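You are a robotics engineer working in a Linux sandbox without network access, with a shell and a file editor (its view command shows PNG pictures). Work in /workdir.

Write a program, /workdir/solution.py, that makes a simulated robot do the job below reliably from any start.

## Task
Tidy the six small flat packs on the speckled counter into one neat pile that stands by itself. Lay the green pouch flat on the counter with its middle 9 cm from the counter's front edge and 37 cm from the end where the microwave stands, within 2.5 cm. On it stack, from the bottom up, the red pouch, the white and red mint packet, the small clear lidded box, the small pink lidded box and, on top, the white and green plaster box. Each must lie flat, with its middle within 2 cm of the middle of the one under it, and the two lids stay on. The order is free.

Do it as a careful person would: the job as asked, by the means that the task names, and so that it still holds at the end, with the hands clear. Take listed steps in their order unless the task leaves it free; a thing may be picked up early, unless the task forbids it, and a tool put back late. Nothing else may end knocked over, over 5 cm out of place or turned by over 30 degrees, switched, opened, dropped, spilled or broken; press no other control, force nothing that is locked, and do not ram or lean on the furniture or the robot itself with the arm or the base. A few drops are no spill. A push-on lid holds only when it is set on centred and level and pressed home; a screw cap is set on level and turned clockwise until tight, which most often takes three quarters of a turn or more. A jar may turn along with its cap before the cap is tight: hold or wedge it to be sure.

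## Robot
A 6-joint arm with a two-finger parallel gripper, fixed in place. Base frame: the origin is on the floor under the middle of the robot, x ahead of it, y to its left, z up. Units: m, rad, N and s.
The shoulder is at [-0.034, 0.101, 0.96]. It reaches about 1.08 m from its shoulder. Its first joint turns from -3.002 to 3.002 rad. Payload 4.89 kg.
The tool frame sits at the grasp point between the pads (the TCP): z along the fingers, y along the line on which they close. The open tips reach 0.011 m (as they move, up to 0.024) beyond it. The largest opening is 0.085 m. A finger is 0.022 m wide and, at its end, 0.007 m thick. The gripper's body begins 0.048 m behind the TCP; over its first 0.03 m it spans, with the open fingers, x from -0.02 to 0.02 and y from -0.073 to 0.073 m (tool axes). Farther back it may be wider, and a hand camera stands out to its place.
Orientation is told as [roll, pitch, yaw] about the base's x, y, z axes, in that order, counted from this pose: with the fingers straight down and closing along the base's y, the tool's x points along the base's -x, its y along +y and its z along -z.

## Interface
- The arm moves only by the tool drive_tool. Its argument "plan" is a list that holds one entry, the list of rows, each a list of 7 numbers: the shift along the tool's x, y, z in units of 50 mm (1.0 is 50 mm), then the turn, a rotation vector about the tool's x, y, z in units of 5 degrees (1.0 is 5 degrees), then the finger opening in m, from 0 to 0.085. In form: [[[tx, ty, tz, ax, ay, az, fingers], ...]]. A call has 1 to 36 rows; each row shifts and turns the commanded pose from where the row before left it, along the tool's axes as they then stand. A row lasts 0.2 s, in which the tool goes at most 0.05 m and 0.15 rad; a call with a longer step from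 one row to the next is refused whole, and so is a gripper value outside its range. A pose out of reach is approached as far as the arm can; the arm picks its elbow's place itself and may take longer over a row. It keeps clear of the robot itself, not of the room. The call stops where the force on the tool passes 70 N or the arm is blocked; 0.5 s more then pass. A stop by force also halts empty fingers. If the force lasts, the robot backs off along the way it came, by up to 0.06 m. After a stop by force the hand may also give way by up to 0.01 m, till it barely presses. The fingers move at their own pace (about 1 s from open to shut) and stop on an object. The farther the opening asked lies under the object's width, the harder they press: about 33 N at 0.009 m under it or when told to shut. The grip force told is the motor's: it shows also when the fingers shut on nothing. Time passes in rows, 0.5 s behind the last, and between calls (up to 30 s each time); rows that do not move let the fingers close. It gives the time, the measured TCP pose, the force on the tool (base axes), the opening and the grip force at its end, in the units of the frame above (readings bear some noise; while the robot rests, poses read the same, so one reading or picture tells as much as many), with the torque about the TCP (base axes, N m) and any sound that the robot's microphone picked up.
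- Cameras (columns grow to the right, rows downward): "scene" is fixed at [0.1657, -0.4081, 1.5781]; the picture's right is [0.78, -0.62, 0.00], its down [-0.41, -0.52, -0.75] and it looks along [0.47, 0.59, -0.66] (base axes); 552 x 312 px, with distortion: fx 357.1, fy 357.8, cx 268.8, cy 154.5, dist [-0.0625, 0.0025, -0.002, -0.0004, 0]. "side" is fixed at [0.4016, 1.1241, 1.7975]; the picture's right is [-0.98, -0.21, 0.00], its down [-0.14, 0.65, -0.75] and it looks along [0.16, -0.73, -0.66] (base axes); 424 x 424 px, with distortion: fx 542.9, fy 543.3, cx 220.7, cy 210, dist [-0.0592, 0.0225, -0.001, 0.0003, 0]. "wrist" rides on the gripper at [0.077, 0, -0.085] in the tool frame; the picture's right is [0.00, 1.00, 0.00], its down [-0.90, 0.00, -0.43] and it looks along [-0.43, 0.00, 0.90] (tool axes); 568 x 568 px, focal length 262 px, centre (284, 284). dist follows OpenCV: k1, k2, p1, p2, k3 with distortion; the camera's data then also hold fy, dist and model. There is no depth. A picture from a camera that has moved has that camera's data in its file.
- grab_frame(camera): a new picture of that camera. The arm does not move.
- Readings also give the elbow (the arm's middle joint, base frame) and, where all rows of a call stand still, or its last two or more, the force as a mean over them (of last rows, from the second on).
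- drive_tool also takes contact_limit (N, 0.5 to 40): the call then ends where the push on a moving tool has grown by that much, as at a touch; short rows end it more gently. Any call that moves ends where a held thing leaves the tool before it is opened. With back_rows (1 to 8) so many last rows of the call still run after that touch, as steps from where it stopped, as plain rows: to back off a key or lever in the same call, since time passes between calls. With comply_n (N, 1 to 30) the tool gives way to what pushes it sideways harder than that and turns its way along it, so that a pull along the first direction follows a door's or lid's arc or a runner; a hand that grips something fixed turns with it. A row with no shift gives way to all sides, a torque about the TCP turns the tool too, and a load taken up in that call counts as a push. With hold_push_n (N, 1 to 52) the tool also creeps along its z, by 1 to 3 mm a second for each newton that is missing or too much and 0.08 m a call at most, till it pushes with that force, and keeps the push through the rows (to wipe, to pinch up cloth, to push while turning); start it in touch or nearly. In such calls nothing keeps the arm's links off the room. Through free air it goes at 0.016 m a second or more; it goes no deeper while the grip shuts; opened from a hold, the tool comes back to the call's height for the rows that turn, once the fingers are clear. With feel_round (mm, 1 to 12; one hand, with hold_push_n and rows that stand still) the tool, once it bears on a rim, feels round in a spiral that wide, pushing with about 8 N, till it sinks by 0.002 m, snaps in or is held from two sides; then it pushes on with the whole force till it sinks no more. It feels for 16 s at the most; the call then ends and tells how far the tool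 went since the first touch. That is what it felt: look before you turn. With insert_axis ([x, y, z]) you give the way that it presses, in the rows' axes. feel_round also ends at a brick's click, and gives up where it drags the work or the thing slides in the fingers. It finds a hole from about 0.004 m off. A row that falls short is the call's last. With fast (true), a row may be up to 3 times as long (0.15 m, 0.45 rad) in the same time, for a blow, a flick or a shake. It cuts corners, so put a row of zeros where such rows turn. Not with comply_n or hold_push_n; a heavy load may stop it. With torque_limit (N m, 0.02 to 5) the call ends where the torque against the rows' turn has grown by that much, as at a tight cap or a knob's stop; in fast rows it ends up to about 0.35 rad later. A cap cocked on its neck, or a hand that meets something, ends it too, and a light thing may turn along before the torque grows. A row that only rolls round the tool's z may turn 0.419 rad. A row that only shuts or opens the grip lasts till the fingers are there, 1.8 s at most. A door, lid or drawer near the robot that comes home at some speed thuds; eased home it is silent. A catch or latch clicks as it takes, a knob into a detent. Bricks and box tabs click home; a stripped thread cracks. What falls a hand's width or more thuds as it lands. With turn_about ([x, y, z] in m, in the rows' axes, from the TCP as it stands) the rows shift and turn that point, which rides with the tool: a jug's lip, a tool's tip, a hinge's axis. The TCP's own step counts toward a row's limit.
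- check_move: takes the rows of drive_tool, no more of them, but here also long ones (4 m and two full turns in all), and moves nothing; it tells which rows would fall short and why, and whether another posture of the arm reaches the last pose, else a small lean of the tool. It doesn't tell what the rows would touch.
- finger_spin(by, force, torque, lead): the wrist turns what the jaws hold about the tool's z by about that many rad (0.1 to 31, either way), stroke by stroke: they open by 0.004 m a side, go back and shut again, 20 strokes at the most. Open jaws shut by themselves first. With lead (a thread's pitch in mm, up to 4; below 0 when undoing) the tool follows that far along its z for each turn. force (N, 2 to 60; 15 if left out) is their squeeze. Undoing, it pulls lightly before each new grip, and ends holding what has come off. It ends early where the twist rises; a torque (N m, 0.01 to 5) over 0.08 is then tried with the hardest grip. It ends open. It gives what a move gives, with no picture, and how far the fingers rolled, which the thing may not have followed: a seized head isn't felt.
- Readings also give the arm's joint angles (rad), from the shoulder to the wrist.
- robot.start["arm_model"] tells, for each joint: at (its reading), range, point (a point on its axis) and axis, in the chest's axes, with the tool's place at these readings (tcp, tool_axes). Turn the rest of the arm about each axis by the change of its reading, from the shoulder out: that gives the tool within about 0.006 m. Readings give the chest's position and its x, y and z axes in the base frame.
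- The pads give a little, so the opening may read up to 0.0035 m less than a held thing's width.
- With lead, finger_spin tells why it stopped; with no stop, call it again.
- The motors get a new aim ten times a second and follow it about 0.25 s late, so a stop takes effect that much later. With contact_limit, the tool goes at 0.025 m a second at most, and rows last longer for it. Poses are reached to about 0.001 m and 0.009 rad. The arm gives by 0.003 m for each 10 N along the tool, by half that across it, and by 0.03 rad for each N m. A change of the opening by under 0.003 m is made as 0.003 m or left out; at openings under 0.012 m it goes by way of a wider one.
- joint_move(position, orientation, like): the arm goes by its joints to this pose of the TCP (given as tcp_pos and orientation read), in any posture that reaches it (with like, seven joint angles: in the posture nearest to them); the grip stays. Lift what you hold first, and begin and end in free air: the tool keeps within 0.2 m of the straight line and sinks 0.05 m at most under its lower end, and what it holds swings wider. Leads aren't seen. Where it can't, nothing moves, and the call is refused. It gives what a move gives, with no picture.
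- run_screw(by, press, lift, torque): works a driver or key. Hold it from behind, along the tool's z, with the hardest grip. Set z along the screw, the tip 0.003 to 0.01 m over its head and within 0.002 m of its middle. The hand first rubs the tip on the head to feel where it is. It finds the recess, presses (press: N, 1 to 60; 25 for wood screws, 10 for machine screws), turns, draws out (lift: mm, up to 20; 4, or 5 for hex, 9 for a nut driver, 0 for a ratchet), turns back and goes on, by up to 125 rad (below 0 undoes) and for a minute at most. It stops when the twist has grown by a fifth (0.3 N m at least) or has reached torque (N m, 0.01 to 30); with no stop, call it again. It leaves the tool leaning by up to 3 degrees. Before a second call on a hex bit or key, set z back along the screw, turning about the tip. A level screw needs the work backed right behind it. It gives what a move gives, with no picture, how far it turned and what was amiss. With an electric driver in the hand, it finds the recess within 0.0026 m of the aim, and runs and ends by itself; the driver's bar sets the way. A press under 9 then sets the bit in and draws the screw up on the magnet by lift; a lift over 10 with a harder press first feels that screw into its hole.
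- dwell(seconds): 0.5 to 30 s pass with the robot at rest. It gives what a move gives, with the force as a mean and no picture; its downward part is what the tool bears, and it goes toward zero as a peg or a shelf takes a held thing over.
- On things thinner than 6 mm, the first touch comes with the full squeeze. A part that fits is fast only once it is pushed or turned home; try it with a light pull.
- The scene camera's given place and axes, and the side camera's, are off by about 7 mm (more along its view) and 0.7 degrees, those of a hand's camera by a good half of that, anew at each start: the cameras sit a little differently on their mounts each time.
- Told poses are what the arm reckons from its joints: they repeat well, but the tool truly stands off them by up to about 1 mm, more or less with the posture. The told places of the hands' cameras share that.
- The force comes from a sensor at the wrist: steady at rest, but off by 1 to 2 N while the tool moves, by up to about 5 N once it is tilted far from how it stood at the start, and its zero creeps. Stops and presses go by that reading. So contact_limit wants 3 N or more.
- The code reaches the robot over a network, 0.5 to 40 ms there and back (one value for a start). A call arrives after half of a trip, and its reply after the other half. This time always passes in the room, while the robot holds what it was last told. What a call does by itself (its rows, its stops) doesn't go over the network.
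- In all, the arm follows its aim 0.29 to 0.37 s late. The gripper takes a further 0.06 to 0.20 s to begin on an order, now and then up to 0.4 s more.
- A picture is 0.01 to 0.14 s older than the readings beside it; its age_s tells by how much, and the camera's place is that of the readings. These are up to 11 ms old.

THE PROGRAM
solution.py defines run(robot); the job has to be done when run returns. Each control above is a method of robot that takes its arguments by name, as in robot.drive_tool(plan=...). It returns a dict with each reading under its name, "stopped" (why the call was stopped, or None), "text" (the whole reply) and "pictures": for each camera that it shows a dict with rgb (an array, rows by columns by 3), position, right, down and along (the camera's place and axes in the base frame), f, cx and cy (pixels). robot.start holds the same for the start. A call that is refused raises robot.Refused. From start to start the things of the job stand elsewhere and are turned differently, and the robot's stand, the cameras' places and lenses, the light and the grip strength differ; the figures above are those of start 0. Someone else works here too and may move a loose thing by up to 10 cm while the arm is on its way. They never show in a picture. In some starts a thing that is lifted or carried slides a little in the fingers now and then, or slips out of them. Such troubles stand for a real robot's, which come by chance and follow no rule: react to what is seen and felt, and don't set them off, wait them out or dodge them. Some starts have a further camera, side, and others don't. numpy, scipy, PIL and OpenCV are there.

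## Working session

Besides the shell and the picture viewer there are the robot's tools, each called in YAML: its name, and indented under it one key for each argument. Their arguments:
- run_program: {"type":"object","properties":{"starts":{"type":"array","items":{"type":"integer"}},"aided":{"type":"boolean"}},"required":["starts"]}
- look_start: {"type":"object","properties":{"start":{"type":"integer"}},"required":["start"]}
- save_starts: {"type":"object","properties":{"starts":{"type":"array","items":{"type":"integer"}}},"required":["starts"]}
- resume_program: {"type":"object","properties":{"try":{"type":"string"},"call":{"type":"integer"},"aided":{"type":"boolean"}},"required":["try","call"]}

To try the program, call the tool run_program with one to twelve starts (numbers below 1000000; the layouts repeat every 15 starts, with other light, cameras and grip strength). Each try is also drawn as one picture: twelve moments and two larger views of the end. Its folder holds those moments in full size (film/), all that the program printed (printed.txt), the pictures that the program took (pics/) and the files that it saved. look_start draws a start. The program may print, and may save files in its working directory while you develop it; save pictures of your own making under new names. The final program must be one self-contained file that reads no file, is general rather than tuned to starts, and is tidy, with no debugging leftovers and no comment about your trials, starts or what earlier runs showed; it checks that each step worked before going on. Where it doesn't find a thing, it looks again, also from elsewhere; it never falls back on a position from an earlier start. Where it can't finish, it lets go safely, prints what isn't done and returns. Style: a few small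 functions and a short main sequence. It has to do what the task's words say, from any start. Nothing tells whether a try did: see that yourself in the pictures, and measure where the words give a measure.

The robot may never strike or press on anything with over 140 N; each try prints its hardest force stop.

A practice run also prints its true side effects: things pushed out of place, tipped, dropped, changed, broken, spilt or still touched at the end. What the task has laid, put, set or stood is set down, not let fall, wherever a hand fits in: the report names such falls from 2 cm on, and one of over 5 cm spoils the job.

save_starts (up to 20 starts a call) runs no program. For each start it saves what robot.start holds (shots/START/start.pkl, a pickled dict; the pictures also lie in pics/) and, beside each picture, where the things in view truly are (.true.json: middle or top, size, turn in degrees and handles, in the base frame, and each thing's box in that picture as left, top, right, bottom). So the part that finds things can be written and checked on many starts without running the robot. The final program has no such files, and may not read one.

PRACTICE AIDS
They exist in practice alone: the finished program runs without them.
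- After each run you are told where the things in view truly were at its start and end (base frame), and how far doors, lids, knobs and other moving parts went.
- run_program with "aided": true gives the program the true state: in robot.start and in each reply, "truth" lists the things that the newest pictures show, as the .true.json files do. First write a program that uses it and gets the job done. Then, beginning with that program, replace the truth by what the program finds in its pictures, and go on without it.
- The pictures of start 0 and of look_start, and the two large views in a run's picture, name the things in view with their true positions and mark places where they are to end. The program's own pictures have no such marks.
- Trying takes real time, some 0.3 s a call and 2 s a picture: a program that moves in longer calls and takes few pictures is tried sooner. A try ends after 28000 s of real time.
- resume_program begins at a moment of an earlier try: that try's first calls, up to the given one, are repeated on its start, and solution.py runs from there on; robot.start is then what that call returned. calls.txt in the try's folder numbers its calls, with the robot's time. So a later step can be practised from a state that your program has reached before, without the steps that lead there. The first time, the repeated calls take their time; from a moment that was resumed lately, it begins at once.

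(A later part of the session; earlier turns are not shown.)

run_program:
  starts: [0,3,4,8]
  aided: true

```text
start 0: the program ran to its end; ended at 1229 s after 576 calls; force stops 0; side effects: none; picture: runs/016_start0/film.png
truly, at the start (base frame, m): kelp pouch middle [0.661, 0.512, 0.853], turned 180.0 degrees; chilli pouch middle [0.653, 0.357, 0.853], turned 180.0 degrees; mint packet middle [0.596, 0.11, 0.854], turned 90.0 degrees; food box middle [0.62, -0.07, 0.864], turned 180.0 degrees; food box middle [0.62, -0.2, 0.861], turned 180.0 degrees; food box lid middle [0.62, -0.07, 0.882], turned 180.0 degrees; plaster box middle [0.741, 0.013, 0.859], turned 45.0 degrees; food box lid middle [0.62, -0.2, 0.876], turned 180.0 degrees; microwave door middle [0.746, 0.386, 1.001], turned to 0.0 degrees (shut 0.0, open 100.0)
truly, at the end (base frame, m): kelp pouch middle [0.593, 0.463, 0.859], turned -89.0 degrees; chilli pouch middle [0.652, 0.454, 0.853], turned 171.0 degrees; mint packet middle [0.596, 0.11, 0.854], turned 90.0 degrees; food box middle [0.62, -0.07, 0.864], turned 180.0 degrees; food box middle [0.62, -0.2, 0.861], turned 180.0 degrees; food box lid middle [0.62, -0.07, 0.882], turned 180.0 degrees; plaster box middle [0.741, 0.013, 0.859], turned 45.0 degrees; food box lid middle [0.62, -0.2, 0.876], turned 180.0 degrees; microwave time dial middle [0.721, 0.141, 1.007], turned to -0.0 degrees (shut 0.0, open 330.0); microwave stop button middle [0.73, 0.163, 0.899], slid to -0.0 (shut 0.0, open 0.002); microwave door middle [0.746, 0.386, 1.001], turned to 0.0 degrees (shut 0.0, open 100.0); microwave start button middle [0.73, 0.119, 0.899], slid to -0.0 (shut 0.0, open 0.002); counter second drawer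 middle [0.745, 0.15, 0.724], slid to 0.0 (shut 0.0, open 0.37); microwave turntable middle [0.927, 0.377, 0.898], turned to 0.0 degrees (shut 0.0, open 90.0); air fryer temperature dial middle [0.816, -0.095, 1.08], turned to 0.0 degrees (shut 0.0, open 270.0); counter first drawer middle [0.745, 0.45, 0.724], slid to 0.0 (shut 0.0, open 0.37)
truly, parts that move: microwave door turns from 0 (shut) to 100 (open) degrees: 0 at the start, 0 to 0 on the way, 0 at the end; microwave time dial turns from 0 (shut) to 330 (open) degrees: -0 at the start, -0 to -0 on the way, -0 at the end; microwave stop button slides from 0 (shut) to 2 (open) mm: -0 at the start, -0 to -0 on the way, -0 at the end; microwave turntable turns from 0 (shut) to 90 (open) degrees: 0 at the start, 0 to 0 on the way, 0 at the end; counter first drawer slides from 0 (shut) to 370 (open) mm: 0 at the start, 0 to 0 on the way, 0 at the end; microwave start button slides from 0 (shut) to 2 (open) mm: -0 at the start, -0 to -0 on the way, -0 at the end; kimchi fridge dial turns from 0 (shut) to 90 (open) degrees: 0 at the start, 0 to 0 on the way, 0 at the end; counter second drawer slides from 0 (shut) to 370 (open) mm: 0 at the start, 0 to 0 on the way, 0 at the end
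Looking again: the green pouch is no longer where it was
Looking again: TEST DROP green pouch 0.06
Looking again: a move ended early (stopped in row 7: the held thing left the tool; the commanded pose is now the measured one)
Looking again: a move ended early (stopped in row 17: the force on the tool changed by as much as was asked; the commanded pose now lies on the row's line, as far along as the tool got)
Looking again: there is no way to take the green pouch
Looking again: there is no way to take the green pouch
Looking again: there is no way to take the green pouch
Looking again: there is no way to take the green pouch
Looking again: there is no way to take the green pouch
Looking again: there is no way to take the green pouch
Looking again: there is no way to take the green pouch
Looking again: there is no way to take the green pouch
Looking again: there is no way to take the green pouch
Looking again: there is no way to take the green pouch
Looking again: there is no way to take the green pouch
Looking again: there is no way to take the green pouch
Looking again: there is no way to take the green pouch
Looking again: there is no way to take the green pouch
Looking again: there is no way to take the green pouch
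Looking again: there is no way to take the green pouch
Looking again: there is no way to take the green pouch
Looking again: there is no way to take the green pouch
Looking again: there is no way to take the green pouch
Looking again: there is no way to take the green pouch
Looking again: there is no way to take the green pouch
Looking again: there is no way to take the green pouch
Looking again: there is no way to take the green pouch
Looking again: there is no way to take the green pouch
Looking again: there is no way to take the green pouch
Looking again: there is no way to take the green pouch
Looking again: there is no way to take the green pouch
Looking again: there is no way to take the green pouch
Looking again: there is no way to take the green pouch
Looking again: there is no way to take the green pouch
Looking again: there is no way to take the green pouch
Looking again: there is no way to take the green pouch
Looking again: there is no way to take the green pouch
Not done. Still to be stacked: green pouch, red pouch, mint packet, clear box, pink box, plaster box

start 3: the program ran to its end; ended at 927 s after 570 calls; force stops 0; side effects: none; picture: runs/016_start3/film.png
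truly, at the start (base frame, m): kelp pouch middle [0.659, 0.459, 0.853], turned 180.0 degrees; kitchen counter top [0.638, -0.65, 0.85], turned -90.0 degrees; chilli pouch middle [0.636, 0.323, 0.853], turned 180.0 degrees; mint packet middle [0.597, -0.025, 0.854], turned 90.0 degrees; food box middle [0.62, -0.12, 0.864], turned 180.0 degrees; food box middle [0.62, -0.25, 0.861], turned 180.0 degrees; food box lid middle [0.62, -0.12, 0.882], turned 180.0 degrees; plaster box middle [0.742, -0.1, 0.859], turned 35.0 degrees; food box lid middle [0.62, -0.25, 0.876], turned 180.0 degrees; microwave door middle [0.746, 0.336, 1.001], turned to 0.0 degrees (shut 0.0, open 100.0)
truly, at the end (base frame, m): kelp pouch middle [0.631, 0.182, 0.853], turned -90.0 degrees; kitchen counter top [0.638, -0.65, 0.85], turned -90.0 degrees; chilli pouch middle [0.63, 0.181, 0.86], turned -90.0 degrees; mint packet middle [0.629, 0.181, 0.868], turned 89.0 degrees; food box middle [0.627, 0.181, 0.886], turned -179.0 degrees; food box middle [0.63, 0.182, 0.919], turned 179.0 degrees; food box lid middle [0.627, 0.181, 0.904], turned -179.0 degrees; plaster box middle [0.628, 0.182, 0.947], turned 89.0 degrees; food box lid middle [0.63, 0.182, 0.934], turned 179.0 degrees; microwave time dial middle [0.721, 0.091, 1.007], turned to -0.0 degrees (shut 0.0, open 330.0); microwave stop button middle [0.73, 0.113, 0.899], slid to -0.0 (shut 0.0, open 0.002); microwave door middle [0.746, 0.336, 1.001], turned to 0.0 degrees (shut 0.0, open 100.0); microwave start button middle [0.73, 0.069, 0.899], slid to -0.0 (shut 0.0, open 0.002); counter second drawer middle [0.745, 0.1, 0.724], slid to 0.0 (shut 0.0, open 0.37); microwave turntable middle [0.927, 0.327, 0.898], turned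 to 0.0 degrees (shut 0.0, open 90.0); air fryer temperature dial middle [0.816, -0.145, 1.08], turned to 0.0 degrees (shut 0.0, open 270.0)
truly, parts that move: microwave door turns from 0 (shut) to 100 (open) degrees: 0 at the start, 0 to 0 on the way, 0 at the end; microwave time dial turns from 0 (shut) to 330 (open) degrees: -0 at the start, -0 to -0 on the way, -0 at the end; microwave stop button slides from 0 (shut) to 2 (open) mm: -0 at the start, -0 to -0 on the way, -0 at the end; microwave turntable turns from 0 (shut) to 90 (open) degrees: 0 at the start, 0 to 0 on the way, 0 at the end; counter first drawer slides from 0 (shut) to 370 (open) mm: 0 at the start, 0 to 0 on the way, 0 at the end; microwave start button slides from 0 (shut) to 2 (open) mm: -0 at the start, -0 to -0 on the way, -0 at the end; kimchi fridge dial turns from 0 (shut) to 90 (open) degrees: 0 at the start, 0 to 0 on the way, 0 at the end; counter second drawer slides from 0 (shut) to 370 (open) mm: 0 at the start, 0 to 0 on the way, 0 at the end
Looking again: TEST DROP green pouch 0.01
Looking again: a move ended early (stopped in row 3: the held thing left the tool; the commanded pose is now the measured one)
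Looking again: TEST DROP red pouch 0.025
Looking again: TEST DROP mint packet -0.015
Looking again: TEST DROP clear box -0.02
Looking again: TEST DROP pink box -0.025
Looking again: TEST DROP plaster box -0.02
The pile is complete.

start 4: the program ran to its end; ended at 1569 s after 916 calls; force stops 0; side effects: none; picture: runs/016_start4/film.png
truly, at the start (base frame, m): kelp pouch middle [0.705, 0.549, 0.853], turned 180.0 degrees; kitchen counter top [0.738, -0.6, 0.85], turned -90.0 degrees; chilli pouch middle [0.718, 0.402, 0.853], turned 180.0 degrees; mint packet middle [0.684, 0.11, 0.854], turned 90.0 degrees; food box middle [0.72, -0.07, 0.864], turned 180.0 degrees; food box middle [0.72, -0.2, 0.861], turned 180.0 degrees; food box lid middle [0.72, -0.07, 0.882], turned 180.0 degrees; plaster box middle [0.851, -0.012, 0.859], turned -107.0 degrees; food box lid middle [0.72, -0.2, 0.876], turned 180.0 degrees; air fryer temperature dial middle [0.916, -0.095, 1.08], turned to 0.0 degrees (shut 0.0, open 270.0); microwave time dial middle [0.821, 0.141, 1.007], turned to -0.0 degrees (shut 0.0, open 330.0); air fryer timer dial middle [0.916, -0.185, 1.08], turned to 0.0 degrees (shut 0.0, open 270.0); microwave start button middle [0.83, 0.119, 0.899], slid to -0.0 (shut 0.0, open 0.002); microwave stop button middle [0.83, 0.163, 0.899], slid to -0.0 (shut 0.0, open 0.002); toaster cancel button middle [0.703, -0.355, 0.888], slid to -0.0 (shut 0.0, open 0.002); toaster lever middle [0.809, -0.385, 0.976], slid to -0.0 (shut 0.0, open 0.076)
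truly, at the end (base frame, m): kelp pouch middle [0.73, 0.231, 0.853], turned -90.0 degrees; chilli pouch middle [0.731, 0.234, 0.86], turned -90.0 degrees; mint packet middle [0.727, 0.234, 0.868], turned 89.0 degrees; food box middle [0.726, 0.232, 0.886], turned 180.0 degrees; food box middle [0.729, 0.232, 0.919], turned 180.0 degrees; food box lid middle [0.726, 0.232, 0.904], turned 180.0 degrees; plaster box middle [0.725, 0.232, 0.947], turned 179.0 degrees; food box lid middle [0.729, 0.232, 0.934], turned 180.0 degrees; microwave time dial middle [0.821, 0.141, 1.007], turned to -0.0 degrees (shut 0.0, open 330.0); microwave stop button middle [0.83, 0.163, 0.899], slid to -0.0 (shut 0.0, open 0.002); microwave door middle [0.846, 0.386, 1.001], turned to 0.0 degrees (shut 0.0, open 100.0); microwave start button middle [0.83, 0.119, 0.899], slid to -0.0 (shut 0.0, open 0.002); counter second drawer middle [0.845, 0.15, 0.724], slid to 0.0 (shut 0.0, open 0.37); microwave turntable middle [1.027, 0.377, 0.898], turned to 0.0 degrees (shut 0.0, open 90.0); air fryer temperature dial middle [0.916, -0.095, 1.08], turned to 0.0 degrees (shut 0.0, open 270.0); counter first drawer middle [0.845, 0.45, 0.724], slid to 0.0 (shut 0.0, open 0.37)
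truly, parts that move: air fryer temperature dial turns from 0 (shut) to 270 (open) degrees: 0 at the start, 0 to 0 on the way, 0 at the end; microwave time dial turns from 0 (shut) to 330 (open) degrees: -0 at the start, -0 to -0 on the way, -0 at the end; air fryer timer dial turns from 0 (shut) to 270 (open) degrees: 0 at the start, 0 to 0 on the way, 0 at the end; microwave start button slides from 0 (shut) to 2 (open) mm: -0 at the start, -0 to -0 on the way, -0 at the end; microwave stop button slides from 0 (shut) to 2 (open) mm: -0 at the start, -0 to -0 on the way, -0 at the end; toaster cancel button slides from 0 (shut) to 2 (open) mm: -0 at the start, -0 to -0 on the way, -0 at the end; toaster lever slides from 0 (shut) to 76 (open) mm: -0 at the start, -0 to -0 on the way, -0 at the end; air fryer basket slides from 0 (shut) to 195 (open) mm: 0 at the start, 0 to 0 on the way, 0 at the end
Looking again: the fingers did not get hold of the green pouch
Looking again: a move ended early (stopped in row 9: the held thing left the tool; the commanded pose is now the measured one)
Looking again: a move ended early (stopped in row 1: the held thing left the tool; the commanded pose is now the measured one)
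Looking again: TEST DROP green pouch -0.045
Looking again: TEST DROP red pouch 0.065
Looking again: TEST DROP mint packet -0.06
Looking again: a move ended early (stopped in row 1: the force on the tool changed by as much as was asked; the commanded pose now lies on the row's line, as far along as the tool got)
Looking again: a move ended early (stopped in row 1: the force on the tool changed by as much as was asked; the commanded pose now lies on the row's line, as far along as the tool got)
Looking again: TEST DROP clear box -0.07
Looking again: the clear box is no longer where it was
Looking again: the clear box is no longer where it was
Looking again: the clear box is no longer where it was
Looking again: the clear box is no longer where it was
Looking again: the clear box is no longer where it was
Looking again: the clear box is no longer where it was
Looking again: the clear box is no longer where it was
Looking again: the clear box is no longer where it was
Looking again: TEST DROP pink box -0.1
Looking again: a move ended early (stopped in row 7: the held thing left the tool; the commanded pose is now the measured one)
Looking again: a move ended early (stopped in row 6: the held thing left the tool; the commanded pose is now the measured one)
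Looking again: TEST DROP plaster box -0.1
Looking again: a move ended early (out of reach)
The pile is complete.

start 8: the program ran to its end; ended at 1464 s after 846 calls; force stops 0; side effects: none; picture: runs/016_start8/film.png
truly, at the start (base frame, m): kelp pouch middle [0.707, 0.547, 0.853], turned -180.0 degrees; kitchen counter top [0.688, -0.6, 0.85], turned -90.0 degrees; chilli pouch middle [0.675, 0.395, 0.853], turned -180.0 degrees; mint packet middle [0.649, 0.061, 0.854], turned 90.0 degrees; food box middle [0.67, -0.07, 0.864], turned -180.0 degrees; food box middle [0.67, -0.2, 0.861], turned -180.0 degrees; food box lid middle [0.67, -0.07, 0.882], turned -180.0 degrees; plaster box middle [0.828, -0.009, 0.859], turned 79.0 degrees; food box lid middle [0.67, -0.2, 0.876], turned -180.0 degrees; toaster cancel button middle [0.653, -0.355, 0.888], slid to -0.0 (shut 0.0, open 0.002); toaster lever middle [0.759, -0.385, 0.976], slid to -0.0 (shut 0.0, open 0.076); toaster middle [0.79, -0.385, 0.945], turned -90.0 degrees; air fryer timer dial middle [0.866, -0.185, 1.08], turned to 0.0 degrees (shut 0.0, open 270.0); plate middle [0.698, -0.56, 0.861], turned 90.0 degrees; air fryer temperature dial middle [0.866, -0.095, 1.08], turned to 0.0 degrees (shut 0.0, open 270.0)
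truly, at the end (base frame, m): kelp pouch middle [0.679, 0.233, 0.853], turned -90.0 degrees; kitchen counter top [0.688, -0.6, 0.85], turned -90.0 degrees; chilli pouch middle [0.678, 0.23, 0.86], turned -90.0 degrees; mint packet middle [0.681, 0.231, 0.868], turned 88.0 degrees; food box middle [0.677, 0.171, 0.875], turned 178.0 degrees; food box lid middle [0.677, 0.165, 0.893], turned 178.0 degrees; plaster box middle [0.828, -0.009, 0.859], turned 79.0 degrees; food box lid middle [0.67, -0.2, 0.876], turned -180.0 degrees; microwave stop button middle [0.78, 0.164, 0.899], slid to -0.0 (shut 0.0, open 0.002); microwave time dial middle [0.771, 0.142, 1.007], turned to -0.0 degrees (shut 0.0, open 330.0); microwave start button middle [0.78, 0.12, 0.899], slid to -0.0 (shut 0.0, open 0.002); microwave door middle [0.796, 0.386, 1.001], turned to 0.0 degrees (shut 0.0, open 100.0); counter second drawer middle [0.795, 0.15, 0.724], slid to 0.0 (shut 0.0, open 0.37); counter first drawer middle [0.795, 0.45, 0.724], slid to 0.0 (shut 0.0, open 0.37); microwave turntable middle [0.976, 0.378, 0.898], turned to 0.0 degrees (shut 0.0, open 90.0); air fryer temperature dial middle [0.866, -0.095, 1.08], turned to 0.0 degrees (shut 0.0, open 270.0)
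truly, parts that move: toaster cancel button slides from 0 (shut) to 2 (open) mm: -0 at the start, -0 to -0 on the way, -0 at the end; toaster lever slides from 0 (shut) to 76 (open) mm: -0 at the start, -0 to -0 on the way, -0 at the end; air fryer timer dial turns from 0 (shut) to 270 (open) degrees: 0 at the start, 0 to 0 on the way, 0 at the end; air fryer temperature dial turns from 0 (shut) to 270 (open) degrees: 0 at the start, 0 to 0 on the way, 0 at the end; toaster browning dial turns from 0 (shut) to 250 (open) degrees: 100 at the start, 100 to 100 on the way, 100 at the end; air fryer basket slides from 0 (shut) to 195 (open) mm: 0 at the start, 0 to 0 on the way, 0 at the end; microwave time dial turns from 0 (shut) to 330 (open) degrees: -0 at the start, -0 to -0 on the way, -0 at the end; microwave start button slides from 0 (shut) to 2 (open) mm: -0 at the start, -0 to -0 on the way, -0 at the end
Looking again: TEST DROP green pouch 0.08
Looking again: TEST DROP red pouch 0.036
Looking again: TEST DROP mint packet -0.035
Looking again: TEST DROP clear box -0.035
Looking again: the clear box is no longer where it was
Looking again: the clear box is no longer where it was
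Looking again: the clear box is no longer where it was
Looking again: the clear box is no longer where it was
Looking again: the clear box is no longer where it was
Looking again: the clear box is no longer where it was
Looking again: the clear box is no longer where it was
Looking again: the clear box is no longer where it was
Looking again: the clear box is no longer where it was
Looking again: the clear box is no longer where it was
Looking again: the clear box is no longer where it was
Looking again: the clear box is no longer where it was
Looking again: the clear box is no longer where it was
Looking again: the clear box is no longer where it was
Looking again: the clear box is no longer where it was
Looking again: the clear box is no longer where it was
Looking again: the clear box is no longer where it was
Looking again: the clear box is no longer where it was
Looking again: the clear box is no longer where it was
Looking again: the clear box is no longer where it was
Looking again: the clear box is no longer where it was
Looking again: the clear box is no longer where it was
Looking again: the clear box is no longer where it was
Looking again: the clear box is no longer where it was
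Looking again: the clear box is no longer where it was
Looking again: the clear box is no longer where it was
Looking again: the clear box is no longer where it was
Looking again: the clear box is no longer where it was
Not done. Still to be stacked: clear box, pink box, plaster box
```

```bash
cd /workdir; cut -c1-170 runs/016_start0/log.txt | sed -n 1,62p
```

```text
   4.4 edges True [-15.   -6.8   1.7] 0.23
   8.3 edges True [ 1.  -5.8  1.7] 0.23
  29.1 edges True [ 0.5 -0.6 -0.4] 0.07
  43.9 stock 4 
          green pouch  [  0.121  -0.088   0.    -90.   ] [0.84] err -1 -0 0 0 
          red pouch    [  0.113  -0.243   0.    -90.   ] [0.97] err -1 -0 0 0 
          mint packet  [ 0.057 -0.489  0.     1.   ] [1.01] err 0 0 -0 1 
          clear box    [ 0.081 -0.67   0.     0.   ] [0.63] err 0 -1 -0 0 
          pink box     [ 0.081 -0.8    0.     0.   ] [0.98] err 0 -1 -0 0 
          plaster box  [  0.202  -0.587   0.    -45.   ] [0.8] err 0 -0 -0 0
  43.9 plan green pouch Slide [ 0.1096 -0.088   0.0782  0.     10.    ] 0.05499999999999999 [-0.03  0.    0.    0.    0.  ]
  56.7 !! Looking again: the green pouch is no longer where it was
  74.1 stock 4 
          green pouch  [  0.058  -0.079   0.    -90.   ] [0.75, -0.09, -0.22, -0.22, -0.05, -0.04] err -1 -2 0 0
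  74.1 plan green pouch Carry [  0.058   -0.0729   0.0763 -90.       5.    ] 0.085 0.075
  90.4 closer [  0.059  -0.077   0.    -90.   ] [0.67, 0.67]  err -0 0 0 0
  90.4 plan green pouch Carry [  0.059   -0.0709   0.0763 -90.       5.    ] 0.085 0.075
 100.4 gripped 0.068 4.3 [-0.5, -0.8, 1.9]
 110.8 !! Looking again: TEST DROP green pouch 0.06
 127.0 stock 4 
          green pouch  [ 0.057 -0.183  0.007  1.   ] [0.74, -0.1, -0.22, -0.22, -0.05, 0.74, 0.74] err -1 0 1 0 TILT 5.0
 127.0 plan green pouch Shove [ 0.0521 -0.246   0.0837  0.      5.    ] 0 [-0.0012  0.0685  0.      0.      0.    ]
 140.8 closer [ 0.055 -0.185  0.007  3.   ] [0.38, 0.38]  err -3 -2 1 2 TILT 5.0
 140.8 plan green pouch Shove [ 0.0523 -0.2479  0.0837  0.      5.    ] 0 [-0.0036  0.0684  0.      0.      0.    ]
 149.4 shoved
 165.6 stock 4 
          green pouch  [ 0.059 -0.137  0.     0.   ] [0.77, -0.1, -0.22, -0.22, -0.05, 0.44] err -0 -1 0 1 
          red pouch    [ 0.111 -0.232  0.    88.   ] [0.97] err -1 -0 0 1
 165.6 plan green pouch Slide [ 0.0476 -0.137   0.0782  0.     10.    ] 0.05499999999999999 [0.   0.03 0.   0.   0.  ]
 181.4 closer [ 0.059 -0.137  0.    -1.   ] [0.75, 0.75]  err -0 -1 0 0
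 181.4 plan green pouch Slide [ 0.0476 -0.137   0.0782  0.     10.    ] 0.05499999999999999 [0.   0.03 0.   0.   0.  ]
 196.8 slid
 213.8 stock 4 
          green pouch  [ 0.059 -0.107  0.    -1.   ] [0.78, -0.09, -0.22, -0.22, -0.05, 0.12] err -0 -1 0 0
 213.8 plan green pouch Carry [ 0.0529 -0.1069  0.0763 -1.      5.    ] 0.085 0.075
 228.9 closer [ 0.059 -0.107  0.    -1.   ] [0.72, 0.72]  err -0 -1 0 0
 228.9 plan green pouch Carry [ 0.0529 -0.1069  0.0763 -1.      5.    ] 0.085 0.075
 238.9 gripped 0.068 4.4 [0.3, 0.4, 1.6]
 244.1    stopped stopped in row 7: the held thing left the tool; the commanded pose is  [ 0.0571 -0.2398  0.0332 -0.      5.    ] [-0.4, 1.1, 0.0]
 246.8 !! Looking again: a move ended early (stopped in row 7: the held thing left the tool; the commanded pose is now the measured one)
 262.8 stock 4 
          green pouch  [ 0.057 -0.231  0.007  0.   ] [0.74, -0.09, -0.22, -0.22, -0.05, 0.72, 0.72] err -1 0 1 0 TILT 5.0
 262.8 plan green pouch Shove [ 0.051  -0.294   0.0837  0.      5.    ] 0 [0.     0.1285 0.     0.     0.    ]
 277.4 closer [ 0.055 -0.233  0.007  2.   ] [0.38, 0.38]  err -3 -2 1 2 TILT 5.0
 277.4 plan green pouch Shove [ 0.0512 -0.296   0.0837  0.      5.    ] 0 [-0.0045  0.1284  0.      0.      0.    ]
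 285.4    stopped stopped in row 17: the force on the tool changed by as much as was ask [ 0.0518 -0.2248  0.0336 -0.      5.    ] [-0.8, 0.6, 0.2]
 286.4 !! Looking again: a move ended early (stopped in row 17: the force on the tool changed by as much as was asked; the commanded pose now lies on the row's line, as f
 302.4 stock 4 
          green pouch  [ 0.055 -0.179  0.007  2.   ] [0.74, -0.09, -0.22, -0.22, -0.05, 0.72, 0.72] err -1 -1 1 -1 TILT 5.0 
          red pouch    [ 0.111 -0.232  0.    87.   ] None err -3 -50 0 3 BAD
 302.4 plan green pouch Shove [ 0.0512 -0.242   0.0837  0.      5.    ] 0 [-0.0024  0.0685  0.      0.      0.    ]
 317.4 closer [ 0.044 -0.181  0.007  5.   ] [0.38, 0.38]  err -12 -3 1 2 TILT 5.0 BAD
 317.4 plan green pouch Shove [ 0.0435 -0.2438  0.0837  0.      5.    ] 0 [-0.006   0.0682  0.      0.      0.    ]
 326.1 shoved
 342.3 stock 4 
          green pouch  [ 0.053 -0.137  0.007  1.   ] [0.75, -0.1, -0.22, -0.22, -0.05, 0.58, 0.71] err -1 -1 1 0 TILT 5.0 
          red pouch    [ 0.114 -0.146  0.    80.   ] [0.62] err 1 -0 0 -1
 342.3 !! Looking again: there is no way to take the green pouch
 371.7 stock 4 
          green pouch  [ 0.053 -0.137  0.007  1.   ] [0.75, -0.1, -0.22, -0.22, -0.05, 0.72, 0.72] err -1 -1 1 0 TILT 5.0
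 371.7 !! Looking again: there is no way to take the green pouch
 400.1 stock 4 
```

```bash
cd /workdir && cut -c1-170 runs/016_start4/log.txt | sed -n 20,190p
```

```text
 104.1 stock 4 
          green pouch  [ 0.066 -0.055  0.    89.   ] [0.7, -0.02, -0.22, -0.22, 0.0, 0.13] err -0 -3 0 -1
 104.1 plan green pouch Carry [ 0.0659 -0.0611  0.0763 89.      5.    ] 0.085 0.075
 120.6 closer [  0.067  -0.054   0.    -90.   ] [0.66, 0.66]  err 1 -2 0 0
 120.6 plan green pouch Carry [  0.067   -0.0479   0.0763 -90.       5.    ] 0.085 0.075
 139.6 gripped 0.0679 4.3 [-0.4, 0.3, -0.7]
 148.0    stopped stopped in row 9: the held thing left the tool; the commanded pose is  [ 0.0659 -0.2129  0.0344 -0.      5.    ] [-0.4, 0.3, -0.1]
 150.8 !! Looking again: a move ended early (stopped in row 9: the held thing left the tool; the commanded pose is now the measured one)
 166.9 stock 4 
          green pouch  [ 0.065 -0.164  0.007  1.   ] [0.76, -0.02, -0.22, -0.22, 0.0, 0.76, 0.76] err -0 0 0 0
 166.9 plan green pouch Carry [ 0.0589 -0.1641  0.0833  1.      5.    ] 0.085 0.075
 181.0 closer [ 0.064 -0.163  0.007  1.   ] [0.73, 0.73]  err -1 1 0 0
 181.0 plan green pouch Carry [ 0.0579 -0.1631  0.0833  1.      5.    ] 0.085 0.075
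 190.3    stopped stopped in row 1: the held thing left the tool; the commanded pose is  [ 0.0624 -0.1623  0.0259  1.      5.    ] [-0.6, 0.1, -0.6]
 193.7    stopped stopped in row 1: the held thing left the tool; the commanded pose is  [ 0.0623 -0.1623  0.0263  1.      5.    ] [-1.0, -0.1, 0.5]
 197.8 gripped 0.0679 3.5 [-1.3, -0.4, -0.2]
 203.5    stopped stopped in row 1: the held thing left the tool; the commanded pose is  [ 0.0626 -0.24    0.041  -0.      5.    ] [-0.8, 0.6, -0.3]
 206.3 !! Looking again: a move ended early (stopped in row 1: the held thing left the tool; the commanded pose is now the measured one)
 222.2 stock 4 
          green pouch  [ 0.064 -0.24   0.007 -1.   ] [0.75, -0.02, -0.22, -0.22, 0.0, 0.76] err -0 -1 0 -1
 222.2 plan green pouch Carry [ 0.0579 -0.2399  0.0833 -1.      5.    ] 0.085 0.075
 235.2 closer [ 0.063 -0.24   0.007 -1.   ] [0.72, 0.72]  err -1 -1 0 -1
 235.2 plan green pouch Carry [ 0.0569 -0.2399  0.0833 -1.      5.    ] 0.085 0.075
 248.2 gripped 0.0679 3.9 [-0.3, 0.6, 0.7]
 256.6 !! Looking again: TEST DROP green pouch -0.045
 272.6 stock 4 
          green pouch  [ 0.066 -0.244  0.007 -1.   ] [0.76, -0.02, -0.22, -0.22, 0.0, 0.77] err 1 -1 0 0
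 272.6 plan green pouch Carry [ 0.0599 -0.2439  0.0833 -1.      5.    ] 0.085 0.075
 287.0 closer [ 0.065 -0.244  0.007 -1.   ] [0.72, 0.72]  err -0 -1 0 0
 287.0 plan green pouch Carry [ 0.0589 -0.2439  0.0833 -1.      5.    ] 0.085 0.075
 297.0    stopped stopped in row 1: the held thing left the tool; the commanded pose is  [ 0.0641 -0.2437  0.0251 -1.      5.    ] [-1.0, -0.4, -0.1]
 299.5 gripped 0.0679 3.7 [-1.3, -0.6, -0.2]
 315.3 set down True [ 0.1 -0.3 -0.5] [-1.1, 0.3, 2.7] 0.0675
 336.1 stock 4
 336.1 plan red pouch Carry [  0.079   -0.1929   0.0763 -90.       5.    ] 0.085 0.075
 355.1 closer [  0.08   -0.198   0.    -90.   ] [0.88, 0.88]  err 1 1 0 0
 355.1 plan red pouch Carry [  0.08    -0.1919   0.0763 -90.       5.    ] 0.085 0.075
 367.1 gripped 0.0675 3.4 [-0.1, -0.4, -0.1]
 379.6 !! Looking again: TEST DROP red pouch 0.065
 395.1 stock 4 
          red pouch    [ 0.085 -0.306  0.007  1.   ] [0.8, -0.02, -0.22, -0.22, 0.12, 0.91] err -1 0 2 1 TILT 6.0
 395.1 plan red pouch Shove [ 0.0801 -0.369   0.0837  0.      5.    ] 0 [-0.0007  0.0385  0.      0.      0.    ]
 410.2 closer [ 0.085 -0.308  0.007  1.   ] [0.6, 0.6]  err -1 -2 2 1 TILT 6.0
 410.2 plan red pouch Shove [ 0.0801 -0.371   0.0837  0.      5.    ] 0 [-0.0008  0.0485  0.      0.      0.    ]
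 418.3 shoved
 435.6 stock 4 
          red pouch    [ 0.087 -0.293  0.     0.   ] [0.94, -0.02, -0.22, -0.22, 0.12, 0.88] err -0 0 0 1
 435.6 plan red pouch Slide [ 0.0756 -0.293   0.0782  0.     10.    ] 0.05499999999999999 [0.   0.03 0.   0.   0.  ]
 451.9 closer [ 0.087 -0.294  0.    -1.   ] [0.93, 0.93]  err -0 -1 0 0
 451.9 plan red pouch Slide [ 0.0756 -0.294   0.0782  0.     10.    ] 0.05499999999999999 [0.   0.03 0.   0.   0.  ]
 466.8 slid
 482.7 stock 4 
          red pouch    [ 0.088 -0.263  0.    -1.   ] [0.93, -0.02, -0.22, -0.22, 0.12, 0.55] err 1 0 0 0
 482.7 plan red pouch Carry [ 0.0819 -0.2629  0.0763 -1.      5.    ] 0.085 0.075
 498.9 closer [ 0.087 -0.263  0.    -1.   ] [0.9, 0.9]  err -0 0 0 0
 498.9 plan red pouch Carry [ 0.0809 -0.2629  0.0763 -1.      5.    ] 0.085 0.075
 509.0 gripped 0.0679 4.1 [-0.9, -0.9, 2.2]
 523.6 set down True [ 0.1 -0.4  0.5] [-1.0, -0.2, 3.0] 0.0679
 544.4 stock 4 
          red pouch    [ 0.09  -0.37   0.007  0.   ] [0.1, -0.02, -0.23, -0.22, 0.33, 0.95] err -1 0 0 0
 544.4 plan mint packet Carry [ 0.0396 -0.4911  0.0806  1.      5.    ] 0.08 0.06
 559.5 closer [ 0.047 -0.492  0.    -1.   ] [0.89, 0.89]  err 2 -1 -0 -1
 559.5 plan mint packet Carry [ 0.0406 -0.4919  0.0806 -1.      5.    ] 0.08 0.06
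 569.8 gripped 0.0605 18.6 [-1.5, -0.2, -0.4]
 578.9 !! Looking again: TEST DROP mint packet -0.06
 593.7 stock 4 
          red pouch    [ 0.09  -0.368  0.007 -1.   ] [0.04, 0.94] err -1 2 0 -1 
          mint packet  [ 0.066 -0.437  0.    -2.   ] [0.95, 0.0, -0.11, -0.09, 0.96, 0.89, 0.95] err 2 -1 -7 -2 TILT 14.0 BAD
 593.7 plan mint packet Slide [ 0.054  -0.437   0.0827  0.     10.    ] 0.02 [ 0.   -0.03  0.    0.    0.  ]
 610.7 closer [ 0.068 -0.438  0.    -5.   ] [1.02, 1.02]  err 4 -2 -7 -5 TILT 14.0 BAD
 610.7 plan mint packet Slide [ 0.056  -0.438   0.0827  0.     10.    ] 0.02 [ 0.   -0.03  0.    0.    0.  ]
 615.8    stopped stopped in row 1: the force on the tool changed by as much as was aske [ 0.064  -0.4384  0.0431 -0.     10.    ] [-0.6, -0.8, 2.1]
 617.8 !! Looking again: a move ended early (stopped in row 1: the force on the tool changed by as much as was asked; the commanded pose now lies on the row's line, as fa
 632.5 stock 4 
          red pouch    [ 0.091 -0.369  0.007 -1.   ] [0.05, 0.94] err -0 1 0 -1 
          mint packet  [ 0.067 -0.437  0.    -2.   ] [0.94, 0.0, -0.12, -0.08, 0.94, 0.89, 0.94] err 2 -1 -7 -2 TILT 14.0 BAD
 632.5 plan mint packet Slide [ 0.055  -0.437   0.0827  0.     10.    ] 0.02 [ 0.   -0.03  0.    0.    0.  ]
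 649.3 closer [ 0.069 -0.438  0.    -5.   ] [1.03, 1.03]  err 4 -2 -7 -5 TILT 14.0 BAD
 649.3 plan mint packet Slide [ 0.057  -0.438   0.0827  0.     10.    ] 0.02 [ 0.   -0.03  0.    0.    0.  ]
 654.4    stopped stopped in row 1: the force on the tool changed by as much as was aske [ 0.0665 -0.4382  0.043  -0.     10.    ] [-1.2, -1.0, 3.5]
 656.4 !! Looking again: a move ended early (stopped in row 1: the force on the tool changed by as much as was asked; the commanded pose now lies on the row's line, as fa
 671.1 stock 4 
          red pouch    [ 0.092 -0.369  0.007  0.   ] [0.06, 0.95] err -0 0 0 0 
          mint packet  [ 0.066 -0.438  0.    -1.   ] [1.0, 0.0, -0.11, -0.08, 0.92, 0.78] err 1 0 -0 -1
 671.1 plan mint packet Slide [ 0.054  -0.438   0.0827  0.     10.    ] 0.02 [ 0.   -0.03  0.    0.    0.  ]
 687.3 closer [ 0.066 -0.438  0.    -1.   ] [0.96, 0.96]  err 1 0 -0 -1
 687.3 plan mint packet Slide [ 0.054  -0.438   0.0827  0.     10.    ] 0.02 [ 0.   -0.03  0.    0.    0.  ]
 701.6 slid
 716.1 stock 4 
          red pouch    [ 0.092 -0.369  0.007  0.   ] [0.06, 0.95] err -0 0 0 0 
          mint packet  [ 0.067 -0.468  0.    -1.   ] [0.98, 0.0, -0.11, -0.08, 0.32, 0.47] err 1 0 -0 -1
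 716.1 plan mint packet Carry [ 0.0606 -0.4679  0.0806 -1.      5.    ] 0.08 0.06
 732.2 closer [ 0.067 -0.468  0.     1.   ] [1.03, 1.03]  err 1 0 -0 1
 732.2 plan mint packet Carry [ 0.0606 -0.4681  0.0806  1.      5.    ] 0.08 0.06
 742.7 gripped 0.0605 18.8 [-0.6, -0.1, -0.7]
 758.6 set down True [ 0.1  0.2 -2.2] [-1.0, -0.5, 3.6] 0.0605
 779.6 stock 4 
          mint packet  [ 0.089 -0.368  0.014 -1.   ] [0.09, 0.0, -0.11, -0.08, 0.02, 0.98] err 1 -1 -0 0
 779.6 plan clear box Carry [ 0.075  -0.671   0.0953  0.      5.    ] 0.085 0.078
 793.9 closer [ 0.083 -0.671  0.    -1.   ] [0.65, 0.65]  err 2 0 -0 -1
 793.9 plan clear box Carry [ 0.077  -0.6709  0.0953 -1.      5.    ] 0.085 0.078
 804.3 gripped 0.0784 18.5 [-0.9, -0.2, -0.4]
 815.0 !! Looking again: TEST DROP clear box -0.07
 829.5 stock 4 
          mint packet  [ 0.089 -0.368  0.014 -2.   ] [0.08, 0.07, 0.95] err 1 -1 -0 -1 
          clear box    [ 0.07  -0.445  0.014 84.   ] [0.66, 0.17, 0.1, 0.67, 0.66, 0.67, 0.66] err -8 0 7 85 TILT 12.0 BAD
 829.5 plan clear box Shove [ 0.073  -0.359   0.0987  0.      5.    ] 0 [-0.0066 -0.0627  0.      0.      0.    ]
 844.9 !! Looking again: the clear box is no longer where it was
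 860.9 stock 4 
          mint packet  [ 0.089 -0.368  0.014 -2.   ] [0.09, 0.08, 0.95] err 1 -1 -0 -1 
          clear box    [ 0.07  -0.445  0.014 84.   ] [0.66, 0.17, 0.09, 0.67, 0.66, 0.67, 0.66] err -8 0 7 85 TILT 12.0 BAD
 860.9 plan clear box Shove [ 0.073  -0.359   0.0987  0.      5.    ] 0 [-0.0066 -0.0627  0.      0.      0.    ]
 876.2 !! Looking again: the clear box is no longer where it was
 891.9 stock 4 
          mint packet  [ 0.089 -0.368  0.014 -2.   ] [0.09, 0.07, 0.94] err 1 -1 -0 -1 
          clear box    [ 0.07  -0.445  0.014 84.   ] [0.66, 0.18, 0.1, 0.66, 0.65, 0.67, 0.65] err -8 0 7 85 TILT 12.0 BAD
 891.9 plan clear box Shove [ 0.073  -0.359   0.0987  0.      5.    ] 0 [-0.0066 -0.0627  0.      0.      0.    ]
 907.0 !! Looking again: the clear box is no longer where it was
 923.0 stock 4 
          mint packet  [ 0.089 -0.368  0.014 -2.   ] [0.08, 0.03, 0.95] err 1 -1 -0 -1 
          clear box    [ 0.07  -0.445  0.014 84.   ] [0.66, 0.16, 0.09, 0.67, 0.66, 0.67, 0.66] err -8 0 7 85 TILT 12.0 BAD
 923.0 plan clear box Shove [ 0.073  -0.359   0.0987  0.      5.    ] 0 [-0.0066 -0.0627  0.      0.      0.    ]
 938.1 !! Looking again: the clear box is no longer where it was
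 953.8 stock 4 
          mint packet  [ 0.089 -0.368  0.014 -2.   ] [0.1, 0.09, 0.95] err 1 -1 -0 -1 
          clear box    [ 0.07  -0.445  0.014 84.   ] [0.66, 0.17, 0.1, 0.67, 0.66, 0.67, 0.66] err -8 0 7 85 TILT 12.0 BAD
 953.8 plan clear box Shove [ 0.073  -0.359   0.0987  0.      5.    ] 0 [-0.0066 -0.0627  0.      0.      0.    ]
 968.4 !! Looking again: the clear box is no longer where it was
 984.0 stock 4 
          mint packet  [ 0.089 -0.368  0.014 -2.   ] [0.1, 0.07, 0.94] err 1 -1 -0 -1 
          clear box    [ 0.07  -0.445  0.014 84.   ] [0.65, 0.18, 0.09, 0.66, 0.65, 0.67, 0.65] err -8 0 7 85 TILT 12.0 BAD
 984.0 plan clear box Shove [ 0.073  -0.359   0.0987  0.      5.    ] 0 [-0.0066 -0.0627  0.      0.      0.    ]
 998.4 !! Looking again: the clear box is no longer where it was
1014.1 stock 4 
          mint packet  [ 0.089 -0.368  0.014 -2.   ] [0.09, 0.07, 0.96] err 1 -1 -0 -1 
          clear box    [ 0.07  -0.445  0.014 84.   ] [0.66, 0.17, 0.09, 0.67, 0.66, 0.67, 0.66] err -8 0 7 85 TILT 12.0 BAD
1014.1 plan clear box Shove [ 0.073  -0.359   0.0987  0.      5.    ] 0 [-0.0066 -0.0627  0.      0.      0.    ]
1028.6 !! Looking again: the clear box is no longer where it was
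1044.2 stock 4 
          mint packet  [ 0.089 -0.368  0.014 -2.   ] [0.1, 0.09, 0.96] err 1 -1 -0 -1 
          clear box    [ 0.076 -0.441  0.014 -3.   ] [0.66, 0.17, 0.09, 0.67, 0.66, 0.67, 0.66] err -2 4 7 -2 TILT 12.0 BAD
1044.2 plan clear box Shove [ 0.0741 -0.3621  0.0987  0.      5.    ] 0 [-0.0028 -0.0529  0.      0.      0.    ]
1059.2 !! Looking again: the clear box is no longer where it was
1074.8 stock 4 
          mint packet  [ 0.089 -0.368  0.014 -2.   ] [0.1, 0.08, 0.96] err 1 -1 -0 -1 
          clear box    [ 0.081 -0.445  0.    -4.   ] [0.66, 0.17, 0.1, 0.67, 0.66, 0.67, 0.66] err 3 0 -7 -3 TILT 12.0 BAD
1074.8 plan clear box Slide [ 0.0697 -0.445   0.1067  0.     10.    ] 0.057999999999999996 [ 0.   -0.03  0.    0.    0.  ]
1090.4 closer [ 0.083 -0.444  0.    -6.   ] [0.6, 0.6]  err 5 1 -7 -5 TILT 12.0 BAD
1090.4 plan clear box Slide [ 0.0717 -0.444   0.1067  0.     10.    ] 0.057999999999999996 [ 0.   -0.03  0.    0.    0.  ]
1104.8 slid
1121.5 stock 4 
          mint packet  [ 0.089 -0.368  0.014 -1.   ] [0.11, 0.03, 0.98] err 1 -1 -0 0 
          clear box    [ 0.081 -0.472  0.    -1.   ] [0.7, 0.17, 0.1, 0.52, 0.54, 0.55] err 1 1 -0 0
1121.5 plan clear box Carry [ 0.075  -0.4719  0.0953 -1.      5.    ] 0.085 0.078
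1136.2 closer [ 0.082 -0.473  0.    -1.   ] [0.69, 0.69]  err 2 0 -0 0
1136.2 plan clear box Carry [ 0.076  -0.4729  0.0953 -1.      5.    ] 0.085 0.078
1146.6 gripped 0.078 19.2 [-0.7, -0.9, 0.2]
1160.7 set down True [ 0.5  0.4 -1.7] [-1.0, -1.0, 1.8] 0.078
1181.3 stock 4 
          clear box    [ 0.087 -0.369  0.022 -1.   ] [0.24, 0.17, 0.1, 0.22, 0.22, 0.61] err -0 0 -0 -1
1181.3 plan pink box Carry [ 0.0759 -0.801   0.0909  0.      5.    ] 0.085 0.073
1194.5 closer [ 0.081 -0.802  0.     0.   ] [0.99, 0.99]  err -0 -1 -0 0
1194.5 plan pink box Carry [ 0.0749 -0.802   0.0909  0.      5.    ] 0.085 0.073
1204.6 gripped 0.0729 18.7 [-1.1, -0.8, 0.4]
1216.9 !! Looking again: TEST DROP pink box -0.1
1233.0 stock 4 
          clear box    [ 0.087 -0.37   0.022  0.   ] [0.23, 0.22, 0.23, 0.62] err -0 -1 -0 0 
          pink box     [ 0.082 -0.47   0.     0.   ] [0.98, 0.0, 0.71, 0.67, 0.6, 0.4] err -0 -1 -0 0
1233.0 plan pink box Slide [ 0.0706 -0.47    0.1016  0.     10.    ] 0.05299999999999999 [ 0.   -0.03  0.    0.    0.  ]
1245.7 closer [ 0.083 -0.47   0.     0.   ] [0.98, 0.98]  err 1 -1 -0 0
1245.7 plan pink box Slide [ 0.0716 -0.47    0.1016  0.     10.    ] 0.05299999999999999 [ 0.   -0.03  0.    0.    0.  ]
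```

```bash
cd /workdir && cut -c1-170 runs/016_start4/log.txt | sed -n 191,260p; echo ------; grep -n -A14 "TEST DROP" runs/016_start8/log.txt | cut -c1-160 | tail -58
```

```text
1259.8 slid
1274.3 stock 4 
          clear box    [ 0.087 -0.37   0.022 -1.   ] [0.24, 0.22, 0.24, 0.61] err -0 -1 -0 -1 
          pink box     [ 0.082 -0.5    0.     0.   ] [0.98, 0.0, 0.1, 0.08, 0.0, 0.03] err 1 0 -0 0
1274.3 plan pink box Carry [ 0.0759 -0.5     0.0909  0.      5.    ] 0.085 0.073
1287.1 closer [ 0.082 -0.5    0.     0.   ] [0.99, 0.99]  err 1 0 -0 0
1287.1 plan pink box Carry [ 0.0759 -0.5     0.0909  0.      5.    ] 0.085 0.073
1297.0 gripped 0.0729 19.5 [-0.8, -1.0, -0.8]
1312.4 set down True [ 0.5  0.1 -1.7] [-1.0, -0.9, 4.5] 0.0729
1334.7 stock 4 
          pink box     [ 0.093 -0.37   0.058  0.   ] [0.26, 0.0, 0.22, 0.28, 0.29, 0.97] err 3 -1 -0 0
1334.7 plan plaster box Carry [  0.2068  -0.6112   0.0826 -16.       5.    ] 0.08 0.06
1348.4 closer [  0.213  -0.614   0.    -16.   ] [0.93, 0.93]  err 1 -1 -0 1
1348.4 plan plaster box Carry [  0.2068  -0.6122   0.0826 -16.       5.    ] 0.08 0.06
1358.9 gripped 0.0597 11.1 [-0.9, -0.8, 0.7]
1363.4    stopped stopped in row 7: the held thing left the tool; the commanded pose is  [  0.0888  -0.6138   0.0393 -16.       5.    ] [-0.8, -0.9, 1.9]
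1366.1 !! Looking again: a move ended early (stopped in row 7: the held thing left the tool; the commanded pose is now the measured one)
1379.8 stock 4 
          pink box     [ 0.093 -0.369  0.058  0.   ] [0.26, 0.22, 0.28, 0.3, 0.97] err 3 0 -0 0 
          plaster box  [ 0.109 -0.617  0.    -9.   ] [0.75, 0.0, 0.0, 0.0, 0.0, -0.04] err 1 0 -0 1
1379.8 plan plaster box Carry [ 0.1026 -0.616   0.0826 -9.      5.    ] 0.08 0.06
1393.9 closer [ 0.109 -0.617  0.    -9.   ] [0.95, 0.95]  err 1 0 -0 1
1393.9 plan plaster box Carry [ 0.1026 -0.616   0.0826 -9.      5.    ] 0.08 0.06
1403.9 gripped 0.0597 11.2 [-1.3, -0.9, 0.8]
1409.1    stopped stopped in row 6: the held thing left the tool; the commanded pose is  [ 0.0887 -0.5008  0.0386 -0.      5.    ] [-1.1, -1.5, 2.4]
1411.9 !! Looking again: a move ended early (stopped in row 6: the held thing left the tool; the commanded pose is now the measured one)
1426.3 stock 4 
          pink box     [ 0.093 -0.37   0.058  0.   ] [0.26, 0.22, 0.28, 0.29, 0.97] err 3 -1 -0 0 
          plaster box  [ 0.091 -0.529  0.    -2.   ] [0.8, 0.0, 0.0, 0.0, 0.0, -0.04] err 1 -1 -0 1
1426.3 plan plaster box Carry [ 0.0846 -0.5288  0.0826 -2.      5.    ] 0.08 0.06
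1439.3 closer [ 0.091 -0.529  0.    -2.   ] [0.94, 0.94]  err 1 -1 -0 1
1439.3 plan plaster box Carry [ 0.0846 -0.5288  0.0826 -2.      5.    ] 0.08 0.06
1449.3 gripped 0.0593 11.1 [-0.6, -1.0, 1.2]
1459.4 !! Looking again: TEST DROP plaster box -0.1
1473.7 stock 4 
          pink box     [ 0.093 -0.37   0.058  0.   ] [0.26, 0.22, 0.27, 0.29, 0.97] err 3 -1 -0 0 
          plaster box  [ 0.089 -0.47   0.     2.   ] [0.75, 0.0, 0.0, 0.0, 0.0, -0.04] err 2 0 -0 1
1473.7 plan plaster box Carry [ 0.0904 -0.5099  0.0807 92.     25.    ] 0.085 0.075
1488.2 closer [ 0.088 -0.468  0.     3.   ] [0.7, 0.63]  err 1 2 -0 2
1488.2 plan plaster box Carry [ 0.0901 -0.5079  0.0807 93.     25.    ] 0.085 0.075
1489.8 !! Looking again: a move ended early (out of reach)
1505.5 stock 4 
          pink box     [ 0.093 -0.369  0.058  0.   ] [0.27, 0.23, 0.28, 0.3, 0.97] err 3 0 -0 0
1505.5 plan plaster box Carry [ 0.0904 -0.5099  0.0807 92.     25.    ] 0.085 0.075
1519.9 closer [ 0.088 -0.467  0.     3.   ] [0.72, 0.63]  err 1 3 -0 2
1519.9 plan plaster box Carry [ 0.0901 -0.5069  0.0807 93.     25.    ] 0.085 0.075
1530.5 gripped 0.0745 10.7 [-0.9, -0.4, -1.3]
1550.9 set down True [ 0.2  0.2 -0.4] [-1.9, -0.8, 3.8] 0.0749
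1568.8 stock 4 
          plaster box  [ 0.087 -0.37   0.088 89.   ] [0.16, 0.21, 0.15, 0.2, 0.33, 0.95] err 1 -1 -0 0
1568.8 !! The pile is complete.
------
28- 147.1 plan green pouch Shove [ 0.079  -0.19    0.0837  0.      5.    ] 0 [0.     0.0485 0.     0.     0.    ]
29- 161.8 closer [ 0.085 -0.129  0.007  0.   ] [0.32, 0.32]  err -3 -2 4 1 TILT 7.0
30- 161.8 plan green pouch Shove [ 0.079  -0.192   0.0837  0.      5.    ] 0 [0.     0.0485 0.     0.     0.    ]
31- 169.4 shoved
32- 185.0 stock 4 
33-          green pouch  [ 0.088 -0.108  0.    -1.   ] [0.71, 0.0, -0.22, -0.22, -0.07, 0.56] err -2 1 2 -0
34- 185.0 plan green pouch Slide [ 0.0766 -0.108   0.0782  0.     10.    ] 0.05499999999999999 [0.   0.03 0.   0.   0.  ]
35- 200.1 closer [ 0.088 -0.108  0.    -1.   ] [0.68, 0.68]  err -2 1 2 -0
36- 200.1 plan green pouch Slide [ 0.0766 -0.108   0.0782  0.     10.    ] 0.05499999999999999 [0.   0.03 0.   0.   0.  ]
37- 214.3 slid
38- 230.6 stock 4 
39-          green pouch  [ 0.088 -0.081  0.    -1.   ] [0.71, 0.0, -0.22, -0.22, -0.07, 0.17] err -1 -0 2 -0
--
51: 326.0 !! Looking again: TEST DROP red pouch 0.036
52- 340.4 stock 4 
53-          red pouch    [ 0.088 -0.334  0.007  1.   ] [0.4, 0.0, -0.22, 0.04, 0.16, 0.89] err -1 -0 2 -0
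54- 340.4 plan red pouch Carry [ 0.0819 -0.3341  0.0833  1.      5.    ] 0.085 0.075
55- 355.4 closer [ 0.089 -0.334  0.007  1.   ] [0.84, 0.84]  err 0 -0 2 -0
56- 355.4 plan red pouch Carry [ 0.0829 -0.3341  0.0833  1.      5.    ] 0.085 0.075
57- 364.8 gripped 0.0677 3.9 [0.0, -0.7, -0.9]
58- 376.8 set down True [-0.3  0.5 -0.6] [-0.6, -0.8, 4.3] 0.0677
59- 396.5 stock 4 
60-          red pouch    [ 0.088 -0.37   0.007  0.   ] [0.15, 0.0, -0.22, 0.04, 0.16, 0.89] err -1 -0 2 -0
61- 396.5 plan mint packet Carry [ 0.0536 -0.5391  0.0806  1.      5.    ] 0.08 0.06
62- 412.1 closer [ 0.06  -0.539  0.     1.   ] [1.09, 1.09]  err 0 -0 1 1
63- 412.1 plan mint packet Carry [ 0.0536 -0.5391  0.0806  1.      5.    ] 0.08 0.06
64- 421.5 gripped 0.0599 16.3 [-0.4, -0.2, -0.5]
65: 430.2 !! Looking again: TEST DROP mint packet -0.035
66- 444.2 stock 4 
67-          mint packet  [ 0.078 -0.429  0.014 -6.   ] [0.86, 0.0, -0.11, -0.08, 0.85, 0.99] err -2 -3 6 -6 TILT 17.0 BAD
68- 444.2 plan mint packet Shove [ 0.0778 -0.3733  0.0907  0.      5.    ] 0 [-0.0051 -0.0487  0.      0.      0.    ]
69- 457.0 closer [ 0.079 -0.424  0.014 -7.   ] [0.91, 0.91]  err -1 2 6 -7 TILT 17.0 BAD
70- 457.0 plan mint packet Shove [ 0.0798 -0.3684  0.0907  0.      5.    ] 0 [-0.006  -0.0486  0.      0.      0.    ]
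71- 464.8 shoved
72- 479.0 stock 4 
73-          red pouch    [ 0.088 -0.371  0.007  0.   ] [0.05, 0.9] err -1 -1 2 -0 
74-          mint packet  [ 0.079 -0.44   0.    -1.   ] [1.06, 0.0, -0.11, -0.08, 1.0, 0.91] err 0 -1 1 -1
75- 479.0 plan mint packet Slide [ 0.067  -0.44    0.0827  0.     10.    ] 0.02 [ 0.   -0.03  0.    0.    0.  ]
76- 494.4 closer [ 0.079 -0.439  0.     1.   ] [1.02, 1.02]  err 0 -0 1 1
77- 494.4 plan mint packet Slide [ 0.067  -0.439   0.0827  0.     10.    ] 0.02 [ 0.   -0.03  0.    0.    0.  ]
78- 507.4 slid
79- 521.0 stock 4 
--
93: 614.6 !! Looking again: TEST DROP clear box -0.035
94- 628.6 stock 4 
95-          mint packet  [ 0.092 -0.369  0.014 -2.   ] [0.01, 0.0, 1.04] err 0 -0 1 -0 
96-          clear box    [ 0.083 -0.442  0.014 -2.   ] [0.54, 0.25, 0.14, 0.55, 0.63, 0.61] err -5 -7 4 -0 TILT 21.0 BAD
97- 628.6 plan clear box Shove [ 0.0797 -0.363   0.0987  0.      5.    ] 0 [-0.0018 -0.053   0.      0.      0.    ]
98- 643.3 !! Looking again: the clear box is no longer where it was
99- 658.3 stock 4 
100-          mint packet  [ 0.092 -0.369  0.014 -2.   ] [0.01, 0.0, 1.04] err 0 -0 1 -0 
101-          clear box    [ 0.084 -0.441  0.014 -3.   ] [0.54, 0.25, 0.14, 0.55, 0.63, 0.61] err -4 -6 4 -1 TILT 21.0 BAD
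102- 658.3 plan clear box Shove [ 0.0821 -0.3621  0.0987  0.      5.    ] 0 [-0.0028 -0.0529  0.      0.      0.    ]
103- 675.5 !! Looking again: the clear box is no longer where it was
104- 692.7 stock 4 
105-          mint packet  [ 0.092 -0.369  0.014 -2.   ] [0.01, 0.0, 1.04] err 0 -0 1 -0 
106-          clear box    [ 0.083 -0.44   0.014 -3.   ] [0.54, 0.25, 0.14, 0.55, 0.63, 0.61] err -5 -5 4 -1 TILT 21.0 BAD
107- 692.7 plan clear box Shove [ 0.0811 -0.3611  0.0987  0.      5.    ] 0 [-0.0028 -0.0529  0.      0.      0.    ]
```

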